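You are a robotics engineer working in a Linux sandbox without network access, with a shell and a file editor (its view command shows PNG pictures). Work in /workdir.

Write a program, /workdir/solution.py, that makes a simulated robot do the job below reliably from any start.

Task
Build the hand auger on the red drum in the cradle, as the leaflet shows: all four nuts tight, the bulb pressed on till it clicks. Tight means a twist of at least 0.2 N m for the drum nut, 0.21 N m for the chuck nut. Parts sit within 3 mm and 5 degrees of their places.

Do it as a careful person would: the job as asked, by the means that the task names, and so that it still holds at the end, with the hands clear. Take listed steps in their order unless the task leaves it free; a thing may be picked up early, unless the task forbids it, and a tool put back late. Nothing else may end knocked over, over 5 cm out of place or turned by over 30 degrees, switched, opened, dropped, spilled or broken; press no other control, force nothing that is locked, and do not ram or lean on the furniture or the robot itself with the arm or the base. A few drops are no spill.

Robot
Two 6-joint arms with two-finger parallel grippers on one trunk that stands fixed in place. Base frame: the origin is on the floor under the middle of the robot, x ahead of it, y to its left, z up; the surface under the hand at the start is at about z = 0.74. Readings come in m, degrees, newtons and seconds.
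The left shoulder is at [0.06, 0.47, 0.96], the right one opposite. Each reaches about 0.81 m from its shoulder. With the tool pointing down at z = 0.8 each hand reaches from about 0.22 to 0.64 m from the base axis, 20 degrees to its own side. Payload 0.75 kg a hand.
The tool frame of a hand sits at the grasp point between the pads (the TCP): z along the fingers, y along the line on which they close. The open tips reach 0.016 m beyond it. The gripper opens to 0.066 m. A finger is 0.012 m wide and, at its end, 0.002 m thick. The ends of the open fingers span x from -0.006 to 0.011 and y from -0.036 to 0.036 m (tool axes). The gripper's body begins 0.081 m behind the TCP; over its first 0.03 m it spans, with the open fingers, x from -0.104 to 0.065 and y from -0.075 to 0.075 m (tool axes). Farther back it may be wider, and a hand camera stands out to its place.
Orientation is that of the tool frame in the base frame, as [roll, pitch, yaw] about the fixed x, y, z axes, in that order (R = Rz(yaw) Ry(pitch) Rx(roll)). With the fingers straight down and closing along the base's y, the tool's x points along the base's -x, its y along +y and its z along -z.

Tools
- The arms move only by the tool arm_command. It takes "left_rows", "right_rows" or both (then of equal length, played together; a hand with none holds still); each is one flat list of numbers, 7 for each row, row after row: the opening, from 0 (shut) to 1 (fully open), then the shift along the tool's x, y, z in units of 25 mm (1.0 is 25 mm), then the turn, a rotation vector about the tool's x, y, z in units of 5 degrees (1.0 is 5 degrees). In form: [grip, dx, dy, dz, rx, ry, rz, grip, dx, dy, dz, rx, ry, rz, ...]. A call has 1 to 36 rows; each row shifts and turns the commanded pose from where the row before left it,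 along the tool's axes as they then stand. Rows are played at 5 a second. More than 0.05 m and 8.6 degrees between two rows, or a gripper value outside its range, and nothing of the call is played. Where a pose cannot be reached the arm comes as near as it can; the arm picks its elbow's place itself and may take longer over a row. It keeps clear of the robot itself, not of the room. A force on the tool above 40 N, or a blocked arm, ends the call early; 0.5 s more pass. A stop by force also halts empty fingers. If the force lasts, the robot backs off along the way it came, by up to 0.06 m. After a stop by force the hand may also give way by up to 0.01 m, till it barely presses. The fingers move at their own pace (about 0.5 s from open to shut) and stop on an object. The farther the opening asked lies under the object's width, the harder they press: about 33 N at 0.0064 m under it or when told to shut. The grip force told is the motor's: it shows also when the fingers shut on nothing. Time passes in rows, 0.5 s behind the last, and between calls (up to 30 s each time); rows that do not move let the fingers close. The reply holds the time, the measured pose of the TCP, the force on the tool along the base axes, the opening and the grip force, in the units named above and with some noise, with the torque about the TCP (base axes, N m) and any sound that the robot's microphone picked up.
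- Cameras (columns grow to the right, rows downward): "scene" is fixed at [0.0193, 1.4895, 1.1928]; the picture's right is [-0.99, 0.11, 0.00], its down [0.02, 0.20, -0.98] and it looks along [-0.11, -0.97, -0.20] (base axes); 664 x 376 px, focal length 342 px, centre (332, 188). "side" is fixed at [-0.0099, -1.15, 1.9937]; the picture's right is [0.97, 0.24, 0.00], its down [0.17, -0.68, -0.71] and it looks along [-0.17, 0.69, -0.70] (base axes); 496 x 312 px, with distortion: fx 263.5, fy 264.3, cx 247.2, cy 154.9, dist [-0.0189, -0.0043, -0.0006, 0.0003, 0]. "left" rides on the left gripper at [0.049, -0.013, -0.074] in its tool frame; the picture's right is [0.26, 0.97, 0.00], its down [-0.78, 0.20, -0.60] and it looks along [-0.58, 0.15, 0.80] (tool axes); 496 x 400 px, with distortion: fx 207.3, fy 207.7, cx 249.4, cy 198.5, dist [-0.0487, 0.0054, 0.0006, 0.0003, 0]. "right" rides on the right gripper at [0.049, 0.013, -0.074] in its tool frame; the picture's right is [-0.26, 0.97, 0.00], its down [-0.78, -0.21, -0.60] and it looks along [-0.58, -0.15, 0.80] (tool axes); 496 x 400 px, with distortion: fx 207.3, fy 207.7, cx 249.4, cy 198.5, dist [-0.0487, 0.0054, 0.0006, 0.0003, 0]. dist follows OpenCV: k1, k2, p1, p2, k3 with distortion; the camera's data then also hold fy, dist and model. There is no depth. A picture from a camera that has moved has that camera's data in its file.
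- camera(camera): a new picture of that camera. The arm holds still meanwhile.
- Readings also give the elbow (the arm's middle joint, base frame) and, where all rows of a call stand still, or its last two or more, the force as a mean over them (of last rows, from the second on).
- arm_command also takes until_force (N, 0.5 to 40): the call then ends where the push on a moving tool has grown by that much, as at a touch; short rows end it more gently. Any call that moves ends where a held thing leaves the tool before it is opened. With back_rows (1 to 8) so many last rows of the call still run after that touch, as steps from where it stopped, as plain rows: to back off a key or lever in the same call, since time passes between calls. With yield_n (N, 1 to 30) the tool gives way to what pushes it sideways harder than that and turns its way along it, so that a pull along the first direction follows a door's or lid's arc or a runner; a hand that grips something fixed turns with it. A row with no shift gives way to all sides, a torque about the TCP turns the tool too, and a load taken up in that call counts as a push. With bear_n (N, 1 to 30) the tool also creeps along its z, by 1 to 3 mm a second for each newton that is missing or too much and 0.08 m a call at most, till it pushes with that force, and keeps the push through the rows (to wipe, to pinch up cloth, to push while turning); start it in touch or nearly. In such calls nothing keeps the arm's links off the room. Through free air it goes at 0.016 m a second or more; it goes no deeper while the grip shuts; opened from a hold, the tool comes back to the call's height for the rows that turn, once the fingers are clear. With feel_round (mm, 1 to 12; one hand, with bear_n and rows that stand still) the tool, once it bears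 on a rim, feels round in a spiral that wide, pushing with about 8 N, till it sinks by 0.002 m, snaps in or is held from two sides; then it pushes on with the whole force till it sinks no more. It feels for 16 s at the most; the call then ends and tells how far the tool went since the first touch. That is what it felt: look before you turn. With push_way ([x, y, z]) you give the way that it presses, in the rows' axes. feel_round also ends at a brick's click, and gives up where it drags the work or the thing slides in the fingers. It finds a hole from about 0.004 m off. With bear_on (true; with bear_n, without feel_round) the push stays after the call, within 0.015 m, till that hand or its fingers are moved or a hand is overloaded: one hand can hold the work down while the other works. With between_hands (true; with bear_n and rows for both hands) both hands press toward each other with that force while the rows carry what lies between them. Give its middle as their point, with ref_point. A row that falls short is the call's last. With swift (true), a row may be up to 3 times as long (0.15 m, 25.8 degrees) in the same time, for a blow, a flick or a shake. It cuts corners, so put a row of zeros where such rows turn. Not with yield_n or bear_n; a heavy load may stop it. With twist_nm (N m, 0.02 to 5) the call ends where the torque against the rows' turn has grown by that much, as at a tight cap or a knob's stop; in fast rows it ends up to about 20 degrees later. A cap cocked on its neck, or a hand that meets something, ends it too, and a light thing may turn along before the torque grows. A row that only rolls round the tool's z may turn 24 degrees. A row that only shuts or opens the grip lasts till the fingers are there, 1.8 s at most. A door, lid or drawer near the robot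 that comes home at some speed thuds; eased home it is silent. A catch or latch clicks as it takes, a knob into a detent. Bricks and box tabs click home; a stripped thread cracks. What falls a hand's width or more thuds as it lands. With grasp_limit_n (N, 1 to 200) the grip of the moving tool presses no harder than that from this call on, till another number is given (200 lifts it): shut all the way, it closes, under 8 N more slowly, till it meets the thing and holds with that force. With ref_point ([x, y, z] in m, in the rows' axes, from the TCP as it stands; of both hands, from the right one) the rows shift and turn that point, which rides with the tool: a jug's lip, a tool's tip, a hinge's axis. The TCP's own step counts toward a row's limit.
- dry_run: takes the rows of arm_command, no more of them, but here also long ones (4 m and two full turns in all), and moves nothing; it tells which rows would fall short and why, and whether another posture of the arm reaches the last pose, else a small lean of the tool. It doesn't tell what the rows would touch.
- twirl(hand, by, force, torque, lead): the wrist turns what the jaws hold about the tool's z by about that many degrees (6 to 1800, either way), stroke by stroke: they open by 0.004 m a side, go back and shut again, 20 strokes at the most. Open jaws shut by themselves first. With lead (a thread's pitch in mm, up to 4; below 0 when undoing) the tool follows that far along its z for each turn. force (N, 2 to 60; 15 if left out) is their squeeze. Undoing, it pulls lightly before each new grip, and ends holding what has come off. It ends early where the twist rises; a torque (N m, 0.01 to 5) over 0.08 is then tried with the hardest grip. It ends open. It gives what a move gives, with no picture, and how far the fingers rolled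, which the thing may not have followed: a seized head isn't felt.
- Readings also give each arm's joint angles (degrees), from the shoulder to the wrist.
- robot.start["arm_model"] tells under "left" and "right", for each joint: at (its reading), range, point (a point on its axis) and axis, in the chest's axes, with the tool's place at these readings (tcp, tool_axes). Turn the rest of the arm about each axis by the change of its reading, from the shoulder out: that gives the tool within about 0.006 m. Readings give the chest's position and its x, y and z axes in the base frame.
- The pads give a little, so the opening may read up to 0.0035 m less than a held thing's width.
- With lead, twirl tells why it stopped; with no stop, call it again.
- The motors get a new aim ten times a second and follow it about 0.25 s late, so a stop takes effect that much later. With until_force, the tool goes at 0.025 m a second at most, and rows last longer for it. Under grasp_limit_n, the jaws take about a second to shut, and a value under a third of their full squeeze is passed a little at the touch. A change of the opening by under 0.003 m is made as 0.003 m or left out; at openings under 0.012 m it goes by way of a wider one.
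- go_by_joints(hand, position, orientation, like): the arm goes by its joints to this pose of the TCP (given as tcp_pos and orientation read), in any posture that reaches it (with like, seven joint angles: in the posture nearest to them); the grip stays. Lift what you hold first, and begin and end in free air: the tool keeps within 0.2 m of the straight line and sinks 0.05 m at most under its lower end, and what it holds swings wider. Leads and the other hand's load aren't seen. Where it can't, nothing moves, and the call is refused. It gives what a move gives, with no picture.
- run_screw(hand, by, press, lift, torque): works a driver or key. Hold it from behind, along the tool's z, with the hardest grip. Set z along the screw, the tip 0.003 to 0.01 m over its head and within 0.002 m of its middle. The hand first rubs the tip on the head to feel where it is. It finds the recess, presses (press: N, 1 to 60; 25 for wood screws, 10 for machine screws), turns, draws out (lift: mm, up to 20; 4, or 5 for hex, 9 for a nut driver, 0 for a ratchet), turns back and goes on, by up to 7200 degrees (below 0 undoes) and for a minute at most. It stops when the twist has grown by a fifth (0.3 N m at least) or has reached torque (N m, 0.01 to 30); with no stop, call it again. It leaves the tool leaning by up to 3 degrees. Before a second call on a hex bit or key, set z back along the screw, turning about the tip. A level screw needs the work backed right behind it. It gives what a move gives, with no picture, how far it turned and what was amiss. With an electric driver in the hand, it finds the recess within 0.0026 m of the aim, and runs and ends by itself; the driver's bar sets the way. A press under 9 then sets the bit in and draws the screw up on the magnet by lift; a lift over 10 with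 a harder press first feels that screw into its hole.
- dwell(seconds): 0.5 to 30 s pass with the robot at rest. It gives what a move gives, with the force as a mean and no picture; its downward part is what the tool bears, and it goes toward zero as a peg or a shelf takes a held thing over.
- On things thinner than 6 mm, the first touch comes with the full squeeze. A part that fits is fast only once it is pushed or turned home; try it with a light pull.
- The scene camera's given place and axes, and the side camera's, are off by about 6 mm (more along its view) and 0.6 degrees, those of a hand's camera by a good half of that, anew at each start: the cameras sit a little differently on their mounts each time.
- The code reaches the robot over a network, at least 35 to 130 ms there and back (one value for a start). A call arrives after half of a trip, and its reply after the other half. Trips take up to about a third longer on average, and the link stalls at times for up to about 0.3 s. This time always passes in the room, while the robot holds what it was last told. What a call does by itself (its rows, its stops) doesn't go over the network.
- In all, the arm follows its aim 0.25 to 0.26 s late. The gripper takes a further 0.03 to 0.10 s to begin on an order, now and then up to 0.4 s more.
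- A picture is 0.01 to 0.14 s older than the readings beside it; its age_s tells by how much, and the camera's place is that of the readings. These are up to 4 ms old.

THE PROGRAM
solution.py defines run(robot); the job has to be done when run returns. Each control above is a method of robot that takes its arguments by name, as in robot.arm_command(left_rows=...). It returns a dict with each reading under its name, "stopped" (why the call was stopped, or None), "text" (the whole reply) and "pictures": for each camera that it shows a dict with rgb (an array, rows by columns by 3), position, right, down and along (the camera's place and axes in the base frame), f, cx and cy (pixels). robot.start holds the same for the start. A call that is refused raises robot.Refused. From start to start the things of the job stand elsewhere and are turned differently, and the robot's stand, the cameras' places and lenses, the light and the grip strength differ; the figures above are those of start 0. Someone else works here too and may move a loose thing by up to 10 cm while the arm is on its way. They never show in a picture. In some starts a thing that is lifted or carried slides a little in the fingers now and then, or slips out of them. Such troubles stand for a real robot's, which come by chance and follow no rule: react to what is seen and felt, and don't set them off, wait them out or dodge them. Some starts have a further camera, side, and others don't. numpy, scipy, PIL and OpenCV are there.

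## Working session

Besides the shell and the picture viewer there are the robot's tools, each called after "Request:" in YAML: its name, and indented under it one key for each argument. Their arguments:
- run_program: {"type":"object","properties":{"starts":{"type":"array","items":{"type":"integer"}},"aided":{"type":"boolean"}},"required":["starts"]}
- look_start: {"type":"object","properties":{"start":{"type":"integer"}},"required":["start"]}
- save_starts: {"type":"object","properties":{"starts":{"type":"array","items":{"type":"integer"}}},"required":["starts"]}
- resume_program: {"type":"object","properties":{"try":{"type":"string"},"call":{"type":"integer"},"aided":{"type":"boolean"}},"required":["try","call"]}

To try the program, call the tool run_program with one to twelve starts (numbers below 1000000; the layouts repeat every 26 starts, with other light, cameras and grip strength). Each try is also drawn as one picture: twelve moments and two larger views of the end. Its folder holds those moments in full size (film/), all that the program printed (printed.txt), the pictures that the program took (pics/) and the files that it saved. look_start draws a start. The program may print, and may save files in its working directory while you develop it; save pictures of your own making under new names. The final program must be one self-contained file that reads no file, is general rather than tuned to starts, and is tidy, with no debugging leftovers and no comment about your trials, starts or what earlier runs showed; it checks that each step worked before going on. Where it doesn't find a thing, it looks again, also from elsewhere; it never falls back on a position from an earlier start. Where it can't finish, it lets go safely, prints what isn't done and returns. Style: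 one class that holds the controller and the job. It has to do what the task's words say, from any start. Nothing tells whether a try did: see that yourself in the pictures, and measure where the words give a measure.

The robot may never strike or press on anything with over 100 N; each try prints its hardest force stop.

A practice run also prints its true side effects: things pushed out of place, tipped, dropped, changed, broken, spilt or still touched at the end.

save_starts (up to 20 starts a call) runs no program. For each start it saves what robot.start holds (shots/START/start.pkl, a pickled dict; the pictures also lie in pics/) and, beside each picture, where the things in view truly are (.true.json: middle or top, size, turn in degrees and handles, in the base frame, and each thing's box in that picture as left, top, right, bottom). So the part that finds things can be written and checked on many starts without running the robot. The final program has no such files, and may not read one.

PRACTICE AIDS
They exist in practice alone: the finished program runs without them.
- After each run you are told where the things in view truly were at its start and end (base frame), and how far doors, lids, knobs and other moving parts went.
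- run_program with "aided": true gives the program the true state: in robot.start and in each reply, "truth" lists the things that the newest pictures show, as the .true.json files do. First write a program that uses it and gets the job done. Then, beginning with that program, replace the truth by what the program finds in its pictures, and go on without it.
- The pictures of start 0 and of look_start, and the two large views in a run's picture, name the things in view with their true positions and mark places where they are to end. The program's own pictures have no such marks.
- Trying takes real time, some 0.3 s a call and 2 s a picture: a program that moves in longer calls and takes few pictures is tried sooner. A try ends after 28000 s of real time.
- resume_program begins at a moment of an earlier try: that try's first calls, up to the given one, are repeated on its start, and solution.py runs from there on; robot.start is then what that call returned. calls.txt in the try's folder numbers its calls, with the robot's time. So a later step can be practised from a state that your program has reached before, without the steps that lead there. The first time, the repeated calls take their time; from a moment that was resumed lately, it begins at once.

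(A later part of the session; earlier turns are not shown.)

```bash
cd /workdir; cat dev/hand.py dev/space.py dev/shapes.py dev/sight.py
```

```text
# ---------------------------------------------------------------- the gripper

FINGERS = [[hull([(x, side * y, z) for x, y, z in [(-3.1, 0, 16), (6.65, 0, 16), (-3.1, 1.9, 16), (6.65, 1.9, 16),
                                                    (-27, 6.6, -50), (22, 6.6, -50), (-27, 31, -50), (20, 31, -50)]]),
            hull([(x, side * y, z) for x, z in [(12, -24), (27, -33), (32, -42), (30, -51), (24, -75), (-22, -75), (-27, -50)]
                  for y in (1.6 - z / 10, 34)])] for side in (1, -1)]
FINGER_EDGES = [[wire([(-3.75, side * 0.13, 14.2), (-19, side * 4.4, -28)], [(-0.7, 0, 16), (4.2, 0, 16)],
                      [(7.2, side * 3.2, 13.1), (11.7, side * 13.1, -9.2)])] for side in (1, -1)]


def box_points(x, y, z, spacing):
    """Points (m) on the faces of a box whose spans are given in mm."""
    lines = [np.linspace(low, high, int(np.ceil(abs(high - low) / spacing)) + 1) for low, high in (x, y, z)]
    points = np.stack(np.meshgrid(*lines), -1).reshape(-1, 3)
    return points[((points == points.min(0)) | (points == points.max(0))).any(1)] * MM


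def finger_points():
    depths = [-75, -50, -33, -20, 16]
    bounds = [(-22, -27, -21, -16.1, -3.1), (24, 32, 27, 13.9, 6.7), (9, 6.6, 4.9, 3.6, 0), (34, 34, 25, 17.9, 1.9)]
    slices = []
    for z in (16, 12, 8, 3, -2, -8, -14, -20, -27, -34, -42, -50, -62, -75):
        x0, x1, y0, y1 = (np.interp(z, depths, bound) for bound in bounds)
        slices.append(box_points((x0, x1), (y0, y1), (z, z), 6 if z > -25 else 11))
    return np.vstack(slices)


FINGER_POINTS = finger_points()
BODY_POINTS = {side: np.vstack([box_points(*spans, 12) for spans in [
    ((-15, 33), (-75, 75), (-105, -75)), ((-40, 25), (-25, 25), (-225, -105)),
    ((-110, -40), (-21, 21), (-140, -85)), ((42, 66), (-24 * side, 0), (-92, -69))]]) for side in (1, -1)}
FOREARM_RADIUS = 0.042
HAND_BALLS = np.array([(0, 0, 0, 35), (0, 0, -45, 60), (0, 0, -90, 80), (-80, 0, -110, 45), (0, 0, -150, 50), (0, 0, -210, 50)]) * MM
PAD, NIP, TIP = np.array([[1, 0, 7], [3, 0, 12.5], [6.65, 0, 16]]) * MM
FLANK = np.array([0.4, 11.6, -6]) * MM


def hand_points(side, opening):
    finger = FINGER_POINTS + [0, opening / 2, 0]
    return np.vstack([finger, finger * [1, -1, 1], BODY_POINTS[side]])


def finger_places(mount, opening):
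    """The poses of the two fingers in the hand camera's frame."""
    return [inverse(mount) @ pose([0, side * opening / 2, 0]) for side in (1, -1)]


def fit_mount(views, mount):
    """The hand camera's true pose on the tool, from pictures of the fingers at several openings, the widest first."""
    def moved(x):
        return nudged(mount, np.r_[x[:3] * MM, x[3:]])

    def layout(x):
        return [(view, shape, place, ()) for view in views
                for shape, place in zip(FINGER_EDGES, finger_places(moved(x), view.opening))]

    wide, narrow = (cv2.GaussianBlur(view.rgb, (0, 0), 1) + 1 for view in views[:2])
    gain = np.median((narrow / wide).reshape(-1, 3), axis=0)
    change = np.minimum(4 * np.linalg.norm(narrow / gain - wide, axis=2), 100).astype(np.float32)
    tip, seen = np.array([0.002, 0, 0.016]), []
    for view, shape, place, _ in layout(np.zeros(6))[2:4]:
        shift = best_shift(Bag(rgb=cv2.merge([change] * 3)), contour(view, shape, place), 16)[0]
        seen.append(project(view, carry(place, tip)) + shift)
    spread = np.array([3, 3, 3, 0.2, 0.2, 0.2])
    rough = least_squares(lambda x: np.r_[(np.array([project(view, carry(place, tip)) for view, _, place, _ in layout(x)[2:4]])
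                                           - seen).ravel(), x / spread], np.zeros(6)).x
    found = fit(layout, 2 * spread, (3, 2, 1.5, 1.2), rough)
    return moved(found.x), found.score


def hand_at(place, point, azimuth, tilt):
    """The tool's pose that has a point of the tool at a place."""
    rotation = attitude(azimuth, tilt)
    return pose(place - rotation @ point, rotation)


def nip_of(tilt):
    """The point of a leaning tool that is level with its tips and upright under the middle of what they pinch."""
    return TIP + (5.1 - 0.135 * tilt) * MM * turn('y', tilt) @ [-1, 0, 0]


def pinch_at(top, azimuth, tilt, lean):
    """The tool's pose that has its tips at the top of a drum nut's rim; leant sideways, it pinches the rim across its corners."""
    middle, sink = 4.7 * MM, 12.2 * MM * abs(np.tan(np.radians(lean)))
    return pose(top - UP * middle, turn('z', azimuth) @ turn('x', lean)) @ hand_at(UP * (middle - sink), nip_of(tilt), 0, tilt)


def flank_span(lean):
    """How far a leaning finger's flank reaches to either side."""
    return sorted(np.sign(lean) * min(0.67 / np.cos(np.radians(lean)), 1) * np.array([-0.011, 0.015]))


def flank_at(place, facing, lean, side):
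    """The tool's pose that has a finger's outer flank upright at a place, seen from an azimuth, and leant along it."""
    normal, along = unit(np.array([0, side, 0.441])), unit(np.array([0, -0.441 * side, 1]))
    inward, down = -polar(1, facing), turn('z', facing) @ turn('x', -lean) @ -UP
    rotation = np.c_[inward, down, np.cross(inward, down)] @ np.c_[normal, along, np.cross(normal, along)].T
    return pose(place - rotation @ (FLANK * [1, side, 1]), rotation)


# ---------------------------------------------------------------- room

GRID_STEP, FAR = 0.004, 0.07
GRID = [np.arange(low, high, GRID_STEP, dtype=np.float32) for low, high in ((0.1, 0.86), (-0.7, 0.7), (0.736, 1.06))]
TABLE = 0.740


def bare_space():
    """Distances, up to FAR, from the robot's stand."""
    return np.repeat(np.minimum(np.maximum(GRID[0][:, None, None] - 0.165, GRID[2] - 0.9), FAR), len(GRID[1]), 1)


def stamp(space, posts):
    """Puts upright cylinders (x, y, radius, foot, top) into a grid of distances."""
    for x, y, radius, foot, top in posts:
        spans = (x - radius, x + radius), (y - radius, y + radius), (foot, top)
        box = tuple(slice(*np.searchsorted(line, (low - FAR, high + FAR))) for line, (low, high) in zip(GRID, spans))
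        xs, ys, zs = (line[part] for line, part in zip(GRID, box))
        radial, upright = np.hypot(xs[:, None, None] - x, ys[:, None] - y) - radius, np.maximum(zs - top, foot - zs)
        np.minimum(space[box], np.maximum(radial.astype(np.float32), upright.astype(np.float32)), out=space[box])
    return space


def gaps(space, points):
    """How far each point is from what stands on the table."""
    cells = (points.reshape(-1, 3) - [line[0] for line in GRID]) / GRID_STEP
    return map_coordinates(space, cells.T, order=1, mode='nearest').reshape(points.shape[:-1])


def clearance(space, places, points):
    """How far some points stay from everything, the table included, at each of some places."""
    points = points @ places[:, :3, :3].transpose(0, 2, 1) + places[:, None, :3, 3]
    return np.minimum(gaps(space, points), points[..., 2] - TABLE).min(1)


# ---------------------------------------------------------------- the parts (mm, from the middle of each one's foot)

RIM, STUD_CIRCLE, HOVER, MARGIN = 0.803, 82.0, 0.04, 0.012
NUT_SEAT, STUD_TOP, COLLAR, SHOULDER, NECK_TOP, CABLE_TOP = 0.0043, 0.0193, 0.0547, 0.1105, 0.1259, 0.177
LUGS, HANDLE, CABLE_SLACK = (0, 120, 240), -111, {'cover': 0.6 * MM, 'collet': 0.25 * MM}
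TILTS, AZIMUTHS = np.arange(-45, 141, 5), np.arange(0, 360, 5)
ATTITUDES = np.array([[attitude(azimuth, tilt) for azimuth in AZIMUTHS] for tilt in TILTS])
USUAL = np.tile(((TILTS >= 10) & (TILTS <= 70))[:, None], (2, 1, 1))


def lug(azimuth, low, high):
    outline = [(65.6, 11.7), (65.6, -11.7)] + [polar(9.7, angle)[:2] + [STUD_CIRCLE, 0] for angle in (-90, -45, 0, 45, 90)]
    return hull([turn('z', azimuth) @ [x, y, z] for x, y in outline for z in (low, high)])


def hold(height, width, pad=PAD, aside=0, out=0):
    """A way to grip a part: across a width, with a point of the pads at a height on its axis, aside from that or out along x.

    It lists the tool's poses in the part's frame, by tilt and azimuth.
    """
    points = np.array([polar(aside, azimuth + 90, height) + [out, 0, 0] for azimuth in AZIMUTHS]) * MM
    return Bag(tools=pose(points - ATTITUDES @ pad, ATTITUDES), width=width * MM, pad=pad, aside=aside)


def misses(points, posts):
    radial = np.hypot(points[:, :1] - posts[:, 0], points[:, 1:2] - posts[:, 1]) - posts[:, 2]
    return np.maximum(radial, np.maximum(points[:, 2:] - posts[:, 4], posts[:, 3] - points[:, 2:])).min() > 0.003


def kind(name, shape, posts, holds=(), tilt=35, period=0, weight=0.0, least=0.45):
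    """A kind of part.

    Posts are upright cylinders (x, y, radius, foot, top) that hold it, for keeping clear. It is built in with the first of its
    holds, best with the hand at that tilt; the others get it out of tight places. It looks the same after a turn by its period.
    A close look must rate it at least so well.
    """
    posts = np.array(posts, float) * MM
    for way in holds:
        body = np.vstack([hand_points(1, way.width + MARGIN), BODY_POINTS[-1][-60:]])
        way.weight = weight
        way.clear = np.array([[bool(way.aside) or misses(carry(tool, body), posts) for tool in row[:None if period == 360 else 1]]
                              for row in way.tools])
    return Bag(name=name, shape=shape, posts=posts, holds=holds, width=holds and holds[0].width, tilt=tilt, period=period,
               weight=weight, least=least, bulk=posts[0, 2] + 0.02 * (period == 360))


def around(radius, low, high):
    return [(*polar(STUD_CIRCLE, azimuth)[:2], radius, low, high) for azimuth in LUGS]


DRUM = kind('drum',
            [lathe([(0, -18.5), (66.9, -18.5), (66.9, 0), (64.7, 0), (64.7, -16.5), (0, -16.5)])]
            + [lug(azimuth, -5.5, 0) for azimuth in LUGS]
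            + [lathe([(0, 0), (2.65, 0), (2.65, 18.6), (1.95, 19.3), (0, 19.3)], polar(STUD_CIRCLE, azimuth)) for azimuth in LUGS],
            [(0, 0, 67, -19, 0), (0, 0, 57, -63, -19)] + around(11, -6, 0) + around(3, 0, 19.5)
            + [(x, y, 22, -63, -19) for x in (-37, 37) for y in (-37, 37)]
            + [(x, y, 19, -63, -54) for x in (-26, 0, 26) for y in (-62, 62)], period=120)
COIL = kind('coil',
            [lathe([(38.6, 0), (59.4, 0), (61.2, 1.7), (61.2, 28.6), (59.4, 30.3), (38.6, 30.3)]),
             lathe([(0, 58), (2.6, 58), (2.6, 196), (0, 196)])],
            [(0, 0, 64, 0, 31), (0, 0, 40, 30, 42), (0, 0, 20, 30, 54), (0, 0, 3.2, 0, 196)],
            [hold(175, 5.2)], tilt=25, weight=5.2, least=0.38)
CABLE = COIL.shape[1:]
COVER = kind('cover',
             [lathe([(0, 0), (67, 0), (67, 15.3), (18.5, 50.3), (18.5, 54.7), (12.1, 54.7), (12.1, 110.5), (9.6, 110.5),
                     (9.6, 125.9), (4, 125.9), (4, 90), (0, 90)])]
             + [lug(azimuth, 0, 4.3) for azimuth in LUGS]
             + [lathe([(0, 4.3), (3.4, 4.3), (3.4, 4.31), (0, 4.31)], polar(STUD_CIRCLE, azimuth)) for azimuth in LUGS],
             [(0, 0, radius, 0, 15.3 + 0.72 * (68.5 - radius)) for radius in (67, 64, 61, 57, 53, 48, 43, 37, 31, 24)]
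             + [(0, 0, 18.5, 0, 55), (0, 0, 12.1, 0, 111), (0, 0, 9.6, 0, 126)] + around(10, 0, 4.5),
             [hold(97, 24.2)], tilt=45, period=120, weight=1.0)
RING = kind('ring', [lathe([(12.7, 0), (21, 0), (21, 8.3), (12.7, 8.3)])], [(0, 0, 21, 0, 8.5)],
            [hold(6.5, 42, NIP), hold(7, 8.3, NIP, 16.8), hold(7, 8.3, NIP, -16.8)], tilt=45)
GRIP = kind('grip',
            [lathe([(12.9, 0), (19.1, 0), (19.1, 45), (12.9, 45)]),
             hull([(x, side * y, z) for x, low, high in ((16.5, 11.6, 42.4), (114.5, 0, 25.7)) for side in (1, -1)
                   for y, z in ((11.3, low + 1.5), (11.3, high - 1.5), (9.8, low), (9.8, high))])],
            [(0, 0, 19.3, 0, 45.5)] + [(x, 0, 13, 13 - 0.13 * x, 46 - 0.16 * x) for x in range(26, 110, 10)],
            [hold(28, 38.2), hold(25, 22.6, out=55), hold(18, 22.6, out=95)], tilt=42, period=360, weight=0.8)
COLLET = kind('collet', [lathe([(3.2, 0), (7.9, 0), (7.9, 9.3), (6.4, 14), (3.2, 14)])], [(0, 0, 8, 0, 14)],
              [hold(7, 15.8, NIP)], tilt=40)
NUT = kind('nut', [lathe([(3.2, 0), (6.4, 0), (6.4, 5.7), (11.6, 5.7), (12.45, 6.5), (12.45, 14.1), (11.6, 15), (3.2, 15)])],
           [(0, 0, 12.5, 5.7, 15), (0, 0, 6.5, 0, 6)], [hold(13, 24.9, NIP)])
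CHUCK = kind('chuck', [lathe([(3.8, 0), (15.1, 0), (16, 0.9), (16, 28.8), (8.9, 35.9), (3.8, 35.9)])],
             [(0, 0, 16, 0, 31), (0, 0, 12, 0, 36)], [hold(19, 32), hold(25, 32, NIP)], tilt=40, least=0.3)
BULB = kind('bulb', [lathe([(0, 0), (6.7, 0), (6.7, 12.7), (5.3, 12.7), (9, 22), (11.5, 30), (10.4, 38), (5.4, 45.1), (0, 45.1)])],
            [(0, 0, 12, 20, 47), (0, 0, 7, 0, 20)], [hold(30, 23), hold(32, 23, NIP)], tilt=40, least=0.33)


def upright(place):
    return place[2, 2] > 0.95


def post_points(posts):
    return np.array([[x, y, 0] + polar(radius, angle, z) for x, y, radius, foot, top in posts for angle in range(0, 360, 20)
                     for z in np.linspace(foot, top, 2 + int((top - foot) / 0.02))])


def posts_of(kind, place):
    """The posts that hold a part at a place."""
    if upright(place):
        middles = carry(place, kind.posts[:, :3] * [1, 1, 0])
        return np.c_[middles[:, :2], kind.posts[:, 2], kind.posts[:, 3:] + place[2, 3]]
    points = carry(place, post_points(kind.posts))
    middle = points[:, :2].mean(0)
    return np.array([[*middle, np.linalg.norm(points[:, :2] - middle, axis=1).max(), TABLE, points[:, 2].max()]])


def step(kind, seat, low, entry, level=0.0):
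    """A part's seat in the drum's frame, and the level at which it meets the first tight place.

    It is let go between its seat and low above that, and comes in with its foot at entry.
    """
    return Bag(kind=kind, seat=seat, low=low, high=entry - seat[2, 3], level=level)


STEPS = [step(COIL, pose(-UP * 0.019), 0, 0.036), step(COVER, pose(), 0, 0.195),
         *[step(NUT, pose(polar(STUD_CIRCLE * MM, azimuth, NUT_SEAT)), 0.007, 0.04) for azimuth in LUGS],
         step(RING, pose(UP * COLLAR), 0.035, 0.192, NECK_TOP),
         step(GRIP, pose(UP * (COLLAR + 0.0083), turn('z', HANDLE)), 0.02, 0.192, NECK_TOP),
         step(COLLET, pose(UP * NECK_TOP), 0, 0.192, CABLE_TOP), step(CHUCK, pose(UP * SHOULDER), 0.008, 0.192, CABLE_TOP - 0.03),
         step(BULB, pose(UP * (CABLE_TOP - 0.0085)), 0, 0.196)]


def aimed(view, place, shift):
    """A pose swung about the camera so that it moves by some pixels in the picture."""
    middle = place[:3, 3]
    axis = np.cross(unit(middle), rays_of(view, project(view, middle) + shift))
    return pose(rotation=spin(np.degrees(axis))) @ place


def edge_score(view, edges):
    if edges.outer.sum() < 8:
        return 0.0
    offset, trust = match_edges(view, edges, 2)
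    return (trust * (abs(offset) < 1.5))[edges.outer].mean()


def sight(view, shape, place, reach, yaws=(0,)):
    """A large thing's pose in the camera's frame, from a guess that may be off by reach pixels and by one of some yaws."""
    edges = contour(view, shape, place, view.screens, 5)
    if len(edges.local) < 20:
        return Bag(score=0.0)
    place = aimed(view, place, best_shift(view, edges, reach)[0])
    spread = [0.01, 0.01, 0.015, 4, 4, 4]
    for reaches in ((6, 4), (4, 3, 2, 1.5, 1.5)):
        turned = [place @ pose(rotation=turn('z', yaw)) for yaw in yaws]
        place = max(turned, key=lambda guess: edge_score(view, contour(view, shape, guess, view.screens, 4)))
        found = fit(lambda x: [(view, shape, nudged(place, x), view.screens)], spread, reaches)
        found.place = place = nudged(place, found.x)
    return found
```

```bash
cd /workdir; cat dev/scan.py; cat dev/harness.py dev/e15.py
```

```text
# ---------------------------------------------------------------- what lies on the table

HIDDEN, BARE, WOOD, RED, BRASS, DARK, LIGHT = range(7)
COLOURS = {name: np.array(weights, np.float32) for names, weights in [
    (('drum', 'cover'), (0, 0, 0, 1, 0, 0, 0)), (('coil', 'grip', 'nut'), (0, 0, 0, 0, 0, 1, 0.45)),
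    (('collet',), (0, 0, 0.6, 0.3, 1, 0.25, 0)), (('ring', 'chuck'), (0, 0, 0, 0, 0, 0.2, 1)),
    (('bulb',), (0, 0, 0, 0, 0, 0.6, 1))] for name in names}
BOARD, BOSS = 0.749, 0.0056
SPOTS = np.stack(np.meshgrid(GRID[0], GRID[1], [np.float32(0)], indexing='ij'), -1)[:, :, 0]


def label(view):
    """Sorts the pixels by their colour against the table's, which is the commonest greenish one on the table's plane."""
    logs = np.log(cv2.GaussianBlur(view.rgb, (0, 0), 0.8) + 6)
    tones = np.dstack([logs.mean(2), logs[..., 0] - logs[..., 1], logs[..., 2] - logs[..., 1]])
    rows, columns = np.mgrid[2:len(logs):4, 2:logs.shape[1]:4]
    rays = rays_of(view, np.c_[columns.ravel(), rows.ravel()])
    hidden = (np.isfinite(depth_of(view.screens, rays)) | (rays[:, 1] > 0.5)).reshape(rows.shape)
    hidden = cv2.dilate(hidden.astype(np.uint8), np.ones((5, 5)))
    rays = rays @ view.pose[:3, :3].T
    feet = view.pose[:3, 3] + rays * (TABLE - view.pose[2, 3]) / np.minimum(rays[:, 2:], -1e-6)
    some = tones[rows, columns][(hidden == 0) & (abs(feet[:, :2] - [0.47, 0]) < [0.22, 0.36]).all(1).reshape(rows.shape)]
    some = some[(abs(some[:, 1:] + 0.08) < 0.17).all(1)]
    table = np.array([5, -0.08, -0.08])
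    if len(some) > 20:
        table = np.median(some[np.argsort(some[:, 1:].sum(1) - 0.05 * some[:, 0])[:len(some) // 3]], 0)
    for radius in (0.03, 0.03, 0.03):
        near = some[np.linalg.norm(some[:, 1:] - table[1:], axis=1) < radius]
        table = np.median(near, 0) if len(near) > 20 else table
    light, red, blue = np.moveaxis(tones - table, 2, 0)
    rough = np.hypot(cv2.Sobel(light, -1, 1, 0), cv2.Sobel(light, -1, 0, 1)) / 8
    tint = np.hypot(*(cv2.GaussianBlur(cast, (0, 0), 1) for cast in (red, blue)))
    view.labels = np.select(
        [cv2.resize(hidden, logs.shape[1::-1], interpolation=cv2.INTER_NEAREST) > 0, red > 0.55, blue < -0.22 - 0.5 * red,
         (red > 0.17) & (blue < -0.09), light < -0.72, (red + blue > 0.05) & (red - blue < 0.12) | (tint < 0.1) & (rough > 0.08)],
        [HIDDEN, RED, BRASS, WOOD, DARK, LIGHT], BARE).astype(np.uint8)


def votes(views, height):
    """How many of the views see each spot of a level with each label."""
    counts = np.zeros(SPOTS.shape[:2] + (7,), np.float32)
    for view in views:
        points = carry(inverse(view.pose).astype(np.float32), SPOTS + np.float32([0, 0, height]))
        pixels = np.where(points[..., 2:] > 0.4 * np.linalg.norm(points, axis=2, keepdims=True), project(view, points), -9)
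        counts += np.eye(7, dtype=np.float32)[cv2.remap(view.labels, pixels.astype(np.float32), None, cv2.INTER_NEAREST)]
    counts[..., HIDDEN] = 0
    return counts


def silhouette(view, kind, place):
    """The window of a picture that holds a part, and the part's pixels in it; None if it is out of view."""
    seen = inverse(view.pose) @ place
    points = carry(seen, post_points(kind.posts))
    corners = project(view, points[points[:, 2] > 0.4 * np.linalg.norm(points, axis=1)])
    if len(corners):
        low, high = np.maximum(corners.min(0) - 8, 0).astype(int), np.minimum(corners.max(0) + 8, view.labels.shape[::-1]).astype(int)
        stride = 1 + (high - low).max() // 70
        if (high - low).min() > 8:
            window = slice(low[1], high[1], stride), slice(low[0], high[0], stride)
            rows, columns = np.mgrid[window]
            rays = rays_of(view, np.c_[columns.ravel(), rows.ravel()])
            depth = depth_of([(kind.shape, seen)], rays)
            heights = carry(inverse(seen), rays * np.minimum(depth, 9)[:, None])[:, 2]
            return Bag(window=window, inside=np.isfinite(depth).reshape(rows.shape).astype(np.uint8), stride=stride,
                       brass=(np.isfinite(depth) & (heights < BOSS) & (kind is NUT)).reshape(rows.shape))
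    return None


def grown(shown, pixels):
    size = 2 * int(np.ceil(pixels / shown.stride)) + 1
    return cv2.dilate(shown.inside, cv2.getStructuringElement(cv2.MORPH_ELLIPSE, (size, size))) > 0


def likeness(view, kind, place):
    """How much more a part's outline has its colours than a band around it, and the share of it that is in sight."""
    shown = silhouette(view, kind, place)
    if shown is None:
        return 0.0, 0.0
    labels = view.labels[shown.window]
    matches = np.where(shown.brass, COLOURS['collet'][labels], COLOURS[kind.name][labels])
    inside, band = matches[(shown.inside > 0) & (labels != HIDDEN)], matches[grown(shown, 5) & ~grown(shown, 2) & (labels != HIDDEN)]
    if len(inside) < 12 or len(band) < 6:
        return 0.0, 0.0
    edge = np.r_[shown.inside[[0, -1]].ravel(), shown.inside[:, [0, -1]].ravel()].mean()
    return inside.mean() - band.mean(), len(inside) / shown.inside.sum() * max(1 - 4 * edge, 0)


def blank(view, kind, place):
    """Hides the pixels that a part accounts for."""
    shown = silhouette(view, kind, place)
    if shown:
        box = tuple(slice(part.start, part.stop) for part in shown.window)
        labels = view.labels[box]
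        covered = cv2.resize(grown(shown, 2.5).astype(np.uint8), labels.shape[::-1], interpolation=cv2.INTER_NEAREST) > 0
        labels[covered & ((COLOURS[kind.name][labels] > 0.4) | (labels == LIGHT) | (labels == BRASS) & (kind is NUT))] = HIDDEN


def rests(kind, toppled, stride=30):
    """The poses in which a part stands, or else may lie, on a level at the origin."""
    if not toppled:
        return [pose(rotation=turn('z', yaw)) for yaw in np.arange(0, kind.period or 1, 10)]
    top = kind.posts[:, 4].max()
    if kind is GRIP:
        ways = [turn('z', yaw) @ turn('x', roll) for yaw in range(0, 360, 10) for roll in (90, -90, 180)]
    else:
        tilts = {'bulb': (76,), 'nut': (47, 75, 90)}.get(kind.name, (90,))
        ways = [turn('z', yaw) @ turn('y', tilt) for yaw in range(0, 360, stride) for tilt in tilts] + [turn('x', 180)]
    return [pose(-(way @ UP * top / 2) * [1, 1, 0] - UP * (post_points(kind.posts) @ way[2]).min(), way) for way in ways]


def within(shape, points):
    """Which points lie in a shape."""
    inside = np.zeros(len(points), bool)
    for solid in shape:
        if solid.outline is None:
            inside |= (points @ solid.planes[:, :3].T + solid.planes[:, 3] < 0).all(1)
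            continue
        radii, heights = np.linalg.norm((points - solid.at)[:, :2], axis=1), points[:, 2] - solid.at[2]
        crossed = [((z0 > heights) != (z1 > heights)) & (radii < r0 + (heights - z0) * (r1 - r0) / (z1 - z0))
                   for (r0, z0), (r1, z1) in zip(solid.outline, np.roll(solid.outline, -1, 0)) if z0 != z1]
        inside |= np.sum(crossed, 0) % 2 > 0
    return inside


def candidates(views, kind, toppled, allowed):
    """The places where a part's cross-sections best fit the spots that have its colours, the best first."""
    levels, scores, foot = {}, [], RIM if kind is DRUM else TABLE
    poses, points = rests(kind, toppled), post_points(kind.posts)
    reach = int(np.linalg.norm(points[:, :2], axis=1).max() / GRID_STEP) + (12 if toppled else 5)
    cells = np.mgrid[-reach:reach + 1, -reach:reach + 1, :1][..., 0].reshape(3, -1).T * GRID_STEP
    for rest in poses:
        top = min(carry(rest, points)[:, 2].max(), 0.046)
        scores.append(0)
        for height in (-0.0175, -0.003) if kind is DRUM else (0.003, 0.003 * (top // 0.006), 0.003 * (top // 0.0035)):
            if height not in levels:
                counts = votes(views, foot + height)
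                levels[height] = (counts @ np.sqrt(COLOURS[kind.name]) / (counts.sum(2) + 0.3)) ** 2
            inside = within(kind.shape, carry(inverse(rest), cells + UP * height)).reshape(2 * reach + 1, -1)
            if inside.any():
                band = (distance_transform_edt(~inside) < 3.2) & ~inside
                scores[-1] += cv2.filter2D(levels[height], -1, inside / inside.sum() - band / band.sum()) * allowed
    best, way = np.max(scores, 0), np.argmax(scores, 0)
    peaks = np.argwhere((best == cv2.dilate(best, np.ones((7, 7)))) & (best > max(0.3 * best.max(), 0.06)))
    peaks = sorted(map(tuple, peaks), key=lambda peak: -best[peak])
    return [pose(SPOTS[peak] + UP * foot) @ poses[way[peak]] for peak in peaks]


def refine(kind, place, views, reach):
    """Fits a resting thing's place, which may be off by some reach, to the edges in some views."""
    anchor, spread = UP * kind.posts[0, 3:].mean(), np.array([4, 4, 3]) * MM
    normal, offset = np.diag(1 / spread ** 2), np.zeros(3)
    for view in views:
        seen = inverse(view.pose) @ place
        edges, middle = contour(view, kind.shape, seen, view.screens), carry(seen, anchor)
        if len(edges.local) > 10:
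            scale = view.focal[0] / np.linalg.norm(middle)
            ray = view.pose[:3, :3] @ rays_of(view, project(view, middle) + best_shift(view, edges, max(4, int(reach * scale)))[0])
            across = (np.eye(3) - np.outer(ray, ray)) * scale ** 2
            normal += across
            offset += across @ (view.pose[:3, 3] - carry(place, anchor))

    def moved(x):
        return nudged(place @ pose(anchor), x) @ pose(-anchor)

    lean = 0.3 if upright(place) else 3
    found = fit(lambda x: [(view, kind.shape, inverse(view.pose) @ moved(x), view.screens) for view in views],
                [*spread, lean, lean, 0.001 if abs(place[2, 2]) > 0.95 and not kind.period else 4 + 2 * lean],
                (4, 3, 2, 1.5, 1.5), np.r_[np.linalg.solve(normal, offset), 0, 0, 0])
    found.place = moved(found.x)
    return found


def best_views(kind, place, views):
    """Up to four of some views that show a part at a place, the fullest and nearest first."""
    shares = np.array([likeness(view, kind, place)[1] for view in views])
    near = [np.linalg.norm(view.pose[:3, 3] - place[:3, 3]) for view in views]
    return [views[k] for k in np.argsort(near - shares)[:4] if shares[k] > 0.5 * shares.max()]


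def weigh(kind, place, views):
    """Fits a guess at a part's place to the views that show it best, and rates the outcome by colours and edges."""
    views, large = best_views(kind, place, views), kind.bulk > 0.03
    if not views:
        return Bag(rating=0.0, place=place)

    def promise(guess):
        total = 0.0
        for view in views[:2]:
            seen = inverse(view.pose) @ guess
            shift, score = best_shift(view, contour(view, kind.shape, seen, view.screens, 4 if large else 2), 20 if large else 8)
            total += score + (0 if large else likeness(view, kind, view.pose @ aimed(view, seen, shift))[0])
        return total

    def rated(guess):
        found = refine(kind, guess, views, 0.03 if large else 0.007)
        colours, shares = np.array([likeness(view, kind, found.place) for view in views]).T
        found.colour = colours @ shares / (shares.sum() + 0.02)
        found.rating = (found.colour + found.score) / 2 - 0.05 * (not upright(guess)) - 0.1 * (guess[2, 2] < -0.5)
        return found

    centre = kind.posts[:, :3].mean(0) * [1, 1, 0] + UP * kind.posts[:, 4].max() / 2
    if kind.period:
        middle = carry(place, centre)
        return rated(max((pose(middle, turn('z', yaw)) @ pose(-middle) @ place
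                          for yaw in (range(-60, 60, 6) if kind is COVER else range(-18, 19, 6))), key=promise))
    found = rated(place)
    if abs(place[2, 2]) > 0.95 or found.colour < 0.15:
        return found
    ground = pose([*carry(found.place, centre)[:2], carry(place, post_points(kind.posts))[:, 2].min()])
    guesses = sorted((ground @ rest for rest in rests(kind, True, 20)[:-1]), key=promise)[-4:]
    return max(found, *map(rated, guesses), key=lambda option: option.rating)


def table_top(counts):
    """The spots within the table's outline, and those on a board."""
    seen = counts.sum(2) + 0.3
    bare = cv2.morphologyEx((counts[..., BARE] / seen > 0.6).astype(np.uint8), cv2.MORPH_OPEN, np.ones((5, 5)))
    count, pieces, stats, _ = cv2.connectedComponentsWithStats(bare)
    near = np.bincount(pieces[(abs(SPOTS[..., :2] - [0.47, 0]) < [0.2, 0.3]).all(2)], minlength=count)
    bare &= near[pieces] > 0
    wood = (counts[..., WOOD] / seen > 0.6).astype(np.uint8)
    boards = cv2.findContours(cv2.morphologyEx(wood, cv2.MORPH_OPEN, np.ones((7, 7))), cv2.RETR_EXTERNAL, cv2.CHAIN_APPROX_SIMPLE)[0]
    table = cv2.fillConvexPoly(np.zeros_like(bare), cv2.convexHull(cv2.findNonZero(bare)), 1) if bare.any() else bare
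    return table > 0, (cv2.fillPoly(np.zeros_like(bare), [cv2.convexHull(board) for board in boards], 1) > 0) & (table > 0)


def clutter_of(views, allowed, boards):
    """A grid of distances from the boards and from whatever else the views cannot see past; that is taken to taper upward."""
    solid, tops = allowed.copy(), np.zeros(allowed.shape, np.float32)
    for height in TABLE + np.arange(0.008, 0.1, 0.008):
        counts = votes(views, height)
        solid &= counts[..., RED:].sum(2) > 5 * counts[..., BARE:RED].sum(2) + 1
        tops[solid] = height + 0.006 if height < TABLE + 0.09 else 1.05
    solid = cv2.morphologyEx((tops > 0).astype(np.uint8), cv2.MORPH_OPEN, np.ones((2, 2))) > 0
    tops = np.maximum(np.minimum(tops, TABLE + 0.035 + 1.3 * GRID_STEP * distance_transform_edt(solid)) * solid, BOARD * boards)
    space = bare_space()
    for top in np.r_[BOARD, TABLE + np.arange(0.014, 0.06, 0.008), TABLE + np.arange(0.07, 0.3, 0.025)]:
        if (tops >= top - 0.004).any():
            aside = (distance_transform_edt(tops < top - 0.004) - 0.5) * GRID_STEP
            np.minimum(space, np.maximum(aside[..., None], GRID[2] - top).astype(np.float32), out=space)
    return space
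import os; os.environ["OMP_NUM_THREADS"]=os.environ["OPENBLAS_NUM_THREADS"]="1"

import pickle, time, sys, os, json, glob, traceback
T0 = time.time()
np.set_printoptions(precision=2, suppress=True, linewidth=170)
KINDS = {k.name: k for k in (DRUM, COIL, COVER, RING, GRIP, COLLET, NUT, CHUCK, BULB)}
NAMES = {'auger drum': DRUM, 'cable coil': COIL, 'drum cover': COVER, 'thrust ring': RING, 'pistol grip': GRIP, 'cable collet': COLLET,
         'drum nut': NUT, 'chuck nut': CHUCK, 'auger bulb': BULB}
def notes(j): return [l for l in j.reply['text'].split('\n') if l and not l.startswith(('left_', 'right_', 'chest', 'clock', 'left joints', 'right joints', 'taken', 'stopped', 'stops so'))]
class Spy:
    def __init__(s, robot, calls=0):
        s.robot = robot; s.start = robot.start; s.Refused = robot.Refused; s.calls = calls; s.log = []; s.truth = robot.start.get('truth'); s.tag = ''
    def __getattr__(s, name):
        def call(**kw):
            assert time.time() - T0 < 4800, 'too long'
            r = getattr(s.robot, name)(**kw); s.calls += 1
            if r.get('truth') is not None and name == 'camera': s.truth = r['truth']
            s.log.append(dict(n=s.calls, name=name, kw=kw, tag=s.tag, r={k: v for k, v in r.items() if k not in ('pictures',)}))
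            if r.get('stopped'): print(f'  [{s.calls}] stopped:', r['stopped'][:100], flush=True)
            elif name != 'camera' and 'short' in r.get('text', ''): print(f'  [{s.calls}] short:', [l[:150] for l in r['text'].split('\n') if 'short' in l], flush=True)
            for l in r.get('text', '').split('\n'):
                if 'sound' in l or 'heard' in l: print(f'  [{s.calls}]', l[:150], flush=True)
            return r
        return call
def mm(v): return (np.asarray(v) * 1000).round(1)
def r2(v): return np.round(v, 2)
def union(truths):
    out = []
    for T in truths:
        for t in T or []:
            if not any(o['name'] == t['name'] and np.allclose(o['centre'], t['centre'], atol=.004) for o in out): out.append(t)
    return out
def mid(k, p): return carry(p, UP * k.posts[:, 4].max() / 2)
def place_of(t):
    k = NAMES[t['name']]; c = np.array(t['centre']); p = np.r_[c[:2], t['foot_top_z'][0]]; yaw = t['yaw']
    if k is DRUM: return pose([c[0] - .012, c[1], RIM])
    if k is COVER: yaw += 90; p -= polar(.012, yaw)
    if k is GRIP: p -= polar(.0475, yaw)
    if t['tilt'] > 60: R = max((turn('z', yaw) @ turn('x', s * t['tilt']) for s in (1, -1)), key=lambda R: R[:2, 2] @ ((-1, -1) if k is COLLET else (1, 1))); return pose(c - R[:, 2] * t['size'][2] / 2, R)
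    return pose(p, turn('z', yaw))
class Dev(Job):
    count = 0
    def __init__(s, robot):
        s.t0 = time.time(); s.c0 = time.process_time(); super().__init__(Spy(robot))
    def look(s, arm):
        v = super().look(arm); v.n = s.robot.calls; v.tag = s.robot.tag; v.truth = s.robot.truth
        w = Bag(**vars(v)); w.rgb = v.rgb.astype(np.uint8); w.arm = arm.name; w.screens = None; w.tool = s.tool(arm); w.mount = arm.mount; w.offsets = arm.offsets
        w.things = [(t.kind.name, t.place.copy()) for t in s.things]; w.held = arm.held and (arm.held.kind.name, arm.held.grasp.copy())
        with open('views.pkl', 'ab') as f: pickle.dump(w, f)
        return v
    def say(s, *a): print(f'[{s.robot.calls} {s.reply["clock"]:.0f}s {time.time() - s.t0:.0f} {time.process_time() - s.c0:.0f}]', *a, flush=True)
    def dump(s): pickle.dump(s.robot.log, open('log.pkl', 'wb'))
    def mark(s, name):
        d = {k: v for k, v in vars(s).items() if k not in ('robot', 'reply', 'clutter')}; d['clutter'] = np.clip(s.clutter * 2000, -100, 127).round().astype(np.int8)
        import zlib; open(f'state_{name}.pkl', 'wb').write(zlib.compress(pickle.dumps((s.robot.calls, d)), 1)); s.say('MARK', name); s.dump()
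    @classmethod
    def resume(c, robot, path):
        import zlib; s = c.__new__(c); calls, d = pickle.loads(zlib.decompress(open(path, 'rb').read())); vars(s).update(d); s.clutter = s.clutter.astype(np.float32) / 2000
        s.robot = Spy(robot, calls); s.t0 = time.time(); s.c0 = time.process_time(); s.sense(robot.start); s.drum.kind = DRUM
        for t, st in zip(s.parts, STEPS):
            t.kind, t.step = st.kind, st
            if hasattr(t, 'hold'): t.hold = min(t.kind.holds, key=lambda w: abs(w.tools - t.hold.tools).sum())
        return s
    def thing(s, kind, k=0): return [t for t in s.parts if t.kind is kind][k]
    def near(s, kind, at, T=None):
        c = [t for t in T or s.robot.truth or [] if NAMES.get(t['name']) is kind]
        return min(c, key=lambda t: np.linalg.norm(np.array(t['centre']) - at)) if c else None
    def tru(s, kind, at):
        t = s.near(kind, at); return t and (t['centre'], t['yaw'], t['tilt'])
    def err(s, thing, T=None):
        if thing.place is None: return 'NONE'
        t = s.near(thing.kind, thing.place[:3, 3], T); up = round(np.degrees(np.arccos(np.clip(thing.place[2, 2], -1, 1))))
        return (f'up{up} ' if up > 3 else '') + (f'e{mm(mid(thing.kind, thing.place) - mid(thing.kind, place_of(t))).round()}' + (f' tilt{t["tilt"]}' if t['tilt'] > 3 else '') if t else '')
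    def persist(s, action, *things):
        name = f'{s.count:02d}{action.__name__}'; s.robot.tag = name; s.say('=====', name, *[t.kind.name for t in things])
        def noisy(*a):
            try: return action(*a)
            except (Trouble, s.robot.Refused) as e: s.say('TROUBLE', e, [f.name for f in traceback.extract_tb(e.__traceback__)][1:]); raise
        r = super().persist(noisy, *things); s.count += 1; s.mark(name[:2]); return r
    def steps(s): return super().steps()[s.count:getattr(s, 'upto', None)]
    def recover(s):
        e = sys.exc_info()[1]; s.say('recover', e or '', [a.held and a.held.kind.name for a in s.arms]); return super().recover()
    def find_drum(s, views):
        super().find_drum(views); s.say('drum', s.err(s.drum, union([v.truth for v in views])), s.drum.place is not None and (mm(s.drum.place[:3, 3]), r2(heading(s.drum.place[:3, 0]))), len(s.sightings))
    def locate(s, views):
        r = super().locate(views); T = union([v.truth for v in views][::-1])
        s.say('locate', len(views), ' | '.join(f'{t.kind.name} {t.rating:.2f} {s.err(t, T)}' for t in s.parts if t.seat is None)); return r
    def find(s, thing):
        p = thing.place; super().find(thing); s.say('find', thing.kind.name, 'moved', p is not None and mm((thing.place - p)[:3, 3]).round(), r2(thing.rating), s.err(thing))
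    def plan(s, thing, goal, *a):
        r = super().plan(thing, goal, *a); W = thing.place @ r.grasp
        s.say('plan', thing.kind.name, mm(thing.place[:3, 3]).round(), r.arm.name, 'cost', r2(r.cost), 'hold', [w is r.way for w in thing.kind.holds].index(True), 'tilt', round(np.degrees(np.arctan2(W[2, 0], W[2, 2])) % 360 - 180), 'az', round(wrap(heading(W[:3, 1]) - 90)), 'direct' if r.target is goal else ('via', mm(r.target.place[:3, 3]), r2(r.target.place[:3, 2]))); return r
    def confirm(s, thing, views, reach, least):
        p = thing.place[:3, 3]; f = refine(thing.kind, thing.place, views, reach); r = super().confirm(thing, views, reach, least); s.say('  confirm', r, mm(f.place[:3, 3] - p), r2(f.scores), s.err(thing)); return r
    def gauge_grasp(s, arm):
        r = super().gauge_grasp(arm); f = arm.held; W = s.tool(arm) @ arm.held.grasp
        s.say('  grasp', mm(r), r2(f.score), 'open', arm.opening, s.reply[arm.name + '_grip_force'], 'lean', np.degrees(W[:2, 2]).round(1), s.err(Bag(kind=arm.held.kind, place=W)), *(('yaw', round(heading(W[:3, 0])), (s.tru(arm.held.kind, W[:3, 3]) or [0, 0])[1]) if arm.held.kind.period else ())); return r
    def inspect(s, arm, witness=None, part=None):
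        f = super().inspect(arm, witness, part); x = f.x
        s.say('  inspect', mm(x[:3]), x[3:6].round(1), 'cable', mm(x[6:8]), *(('part', mm(x[8:11]), x[11:14].round(1)) if arm.held else ()), *(('wit', mm(x[14:17])) if witness else ()), r2(f.scores), *(('seat', mm(part.seat[2, 3]), *([r2(heading(part.seat[:3, 0]))] if part.kind is GRIP else []), s.tru(part.kind, part.place[:3, 3])) if part else ())); return f
    def settle(s, arm, tool, point=PAD, *a, **k):
        r = super().settle(arm, tool, point, *a, **k); s.last_settle = mm(s.miss(arm, tool, point)[:3]); return r
    def lower(s, arm, goal, point, *a):
        r = super().lower(arm, goal, point, *a); s.say('  lower', s.last_settle if hasattr(s, 'last_settle') else '', '->', mm(s.miss(arm, goal, point)[:3]), 'foot z', mm((s.tool(arm) @ arm.held.grasp)[2, 3] - s.drum.place[2, 3]), 'F', s.reply[arm.name + '_force']); return r
    def bring(s, arm, goal):
        r = super().bring(arm, goal); s.say('  bring az', round(heading(s.tool(arm)[:3, 1]) - 90), 'q', arm.q.round(), 'turned', round(heading(r[:3, 0]))); return r
    def wrench(s, arm, thing, path, push, rows, idle):
        r = super().wrench(arm, thing, path, push, rows, idle); s.say('  wrench', r2(r), 'idle', r2(idle[[0, -1]]), s.last_open); return r
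    def twist(s, arm):
        s.last_open = arm.opening; return super().twist(arm)
    last_open = 0
    def bear(s, arm, tool, point, forces, give):
        r = super().bear(arm, tool, point, forces, give); s.say('  bear', r, mm(s.miss(arm, tool, point)[:3])); return r
    def plan_swing(s, thing):
        r = super().plan_swing(thing); s.say('  plan swing', r[0].name, 'from', r2(heading(thing.seat[:3, 0])), 'by', r2(r[2])); return r
    def plan_roll(s, thing):
        r = super().plan_roll(thing); s.say('  plan roll', r[0].name, r2(r[1:])); return r
    def plan_pinch(s, *a):
        r = super().plan_pinch(*a); s.say('  plan pinch', r2(r.cost), *((r.arm.name, r.tilt, r.azimuths[[0, -1]].round(), 'lean', r.lean) if r.cost < np.inf else ())); return r
def run(robot):
    out = sys.stdout; sys.stdout = open('out.txt', 'w', buffering=1)
    j = begin(robot)
    try: main(j)
    except Exception: traceback.print_exc(file=sys.stdout); print('CRASH', file=out)
    finally: j.dump(); j.say('end', 'MB', __import__('resource').getrusage(0).ru_maxrss // 1024); sys.stdout = out; print('steps done', j.count)
def begin(robot): return Dev(robot)
def main(j): j.run()
```

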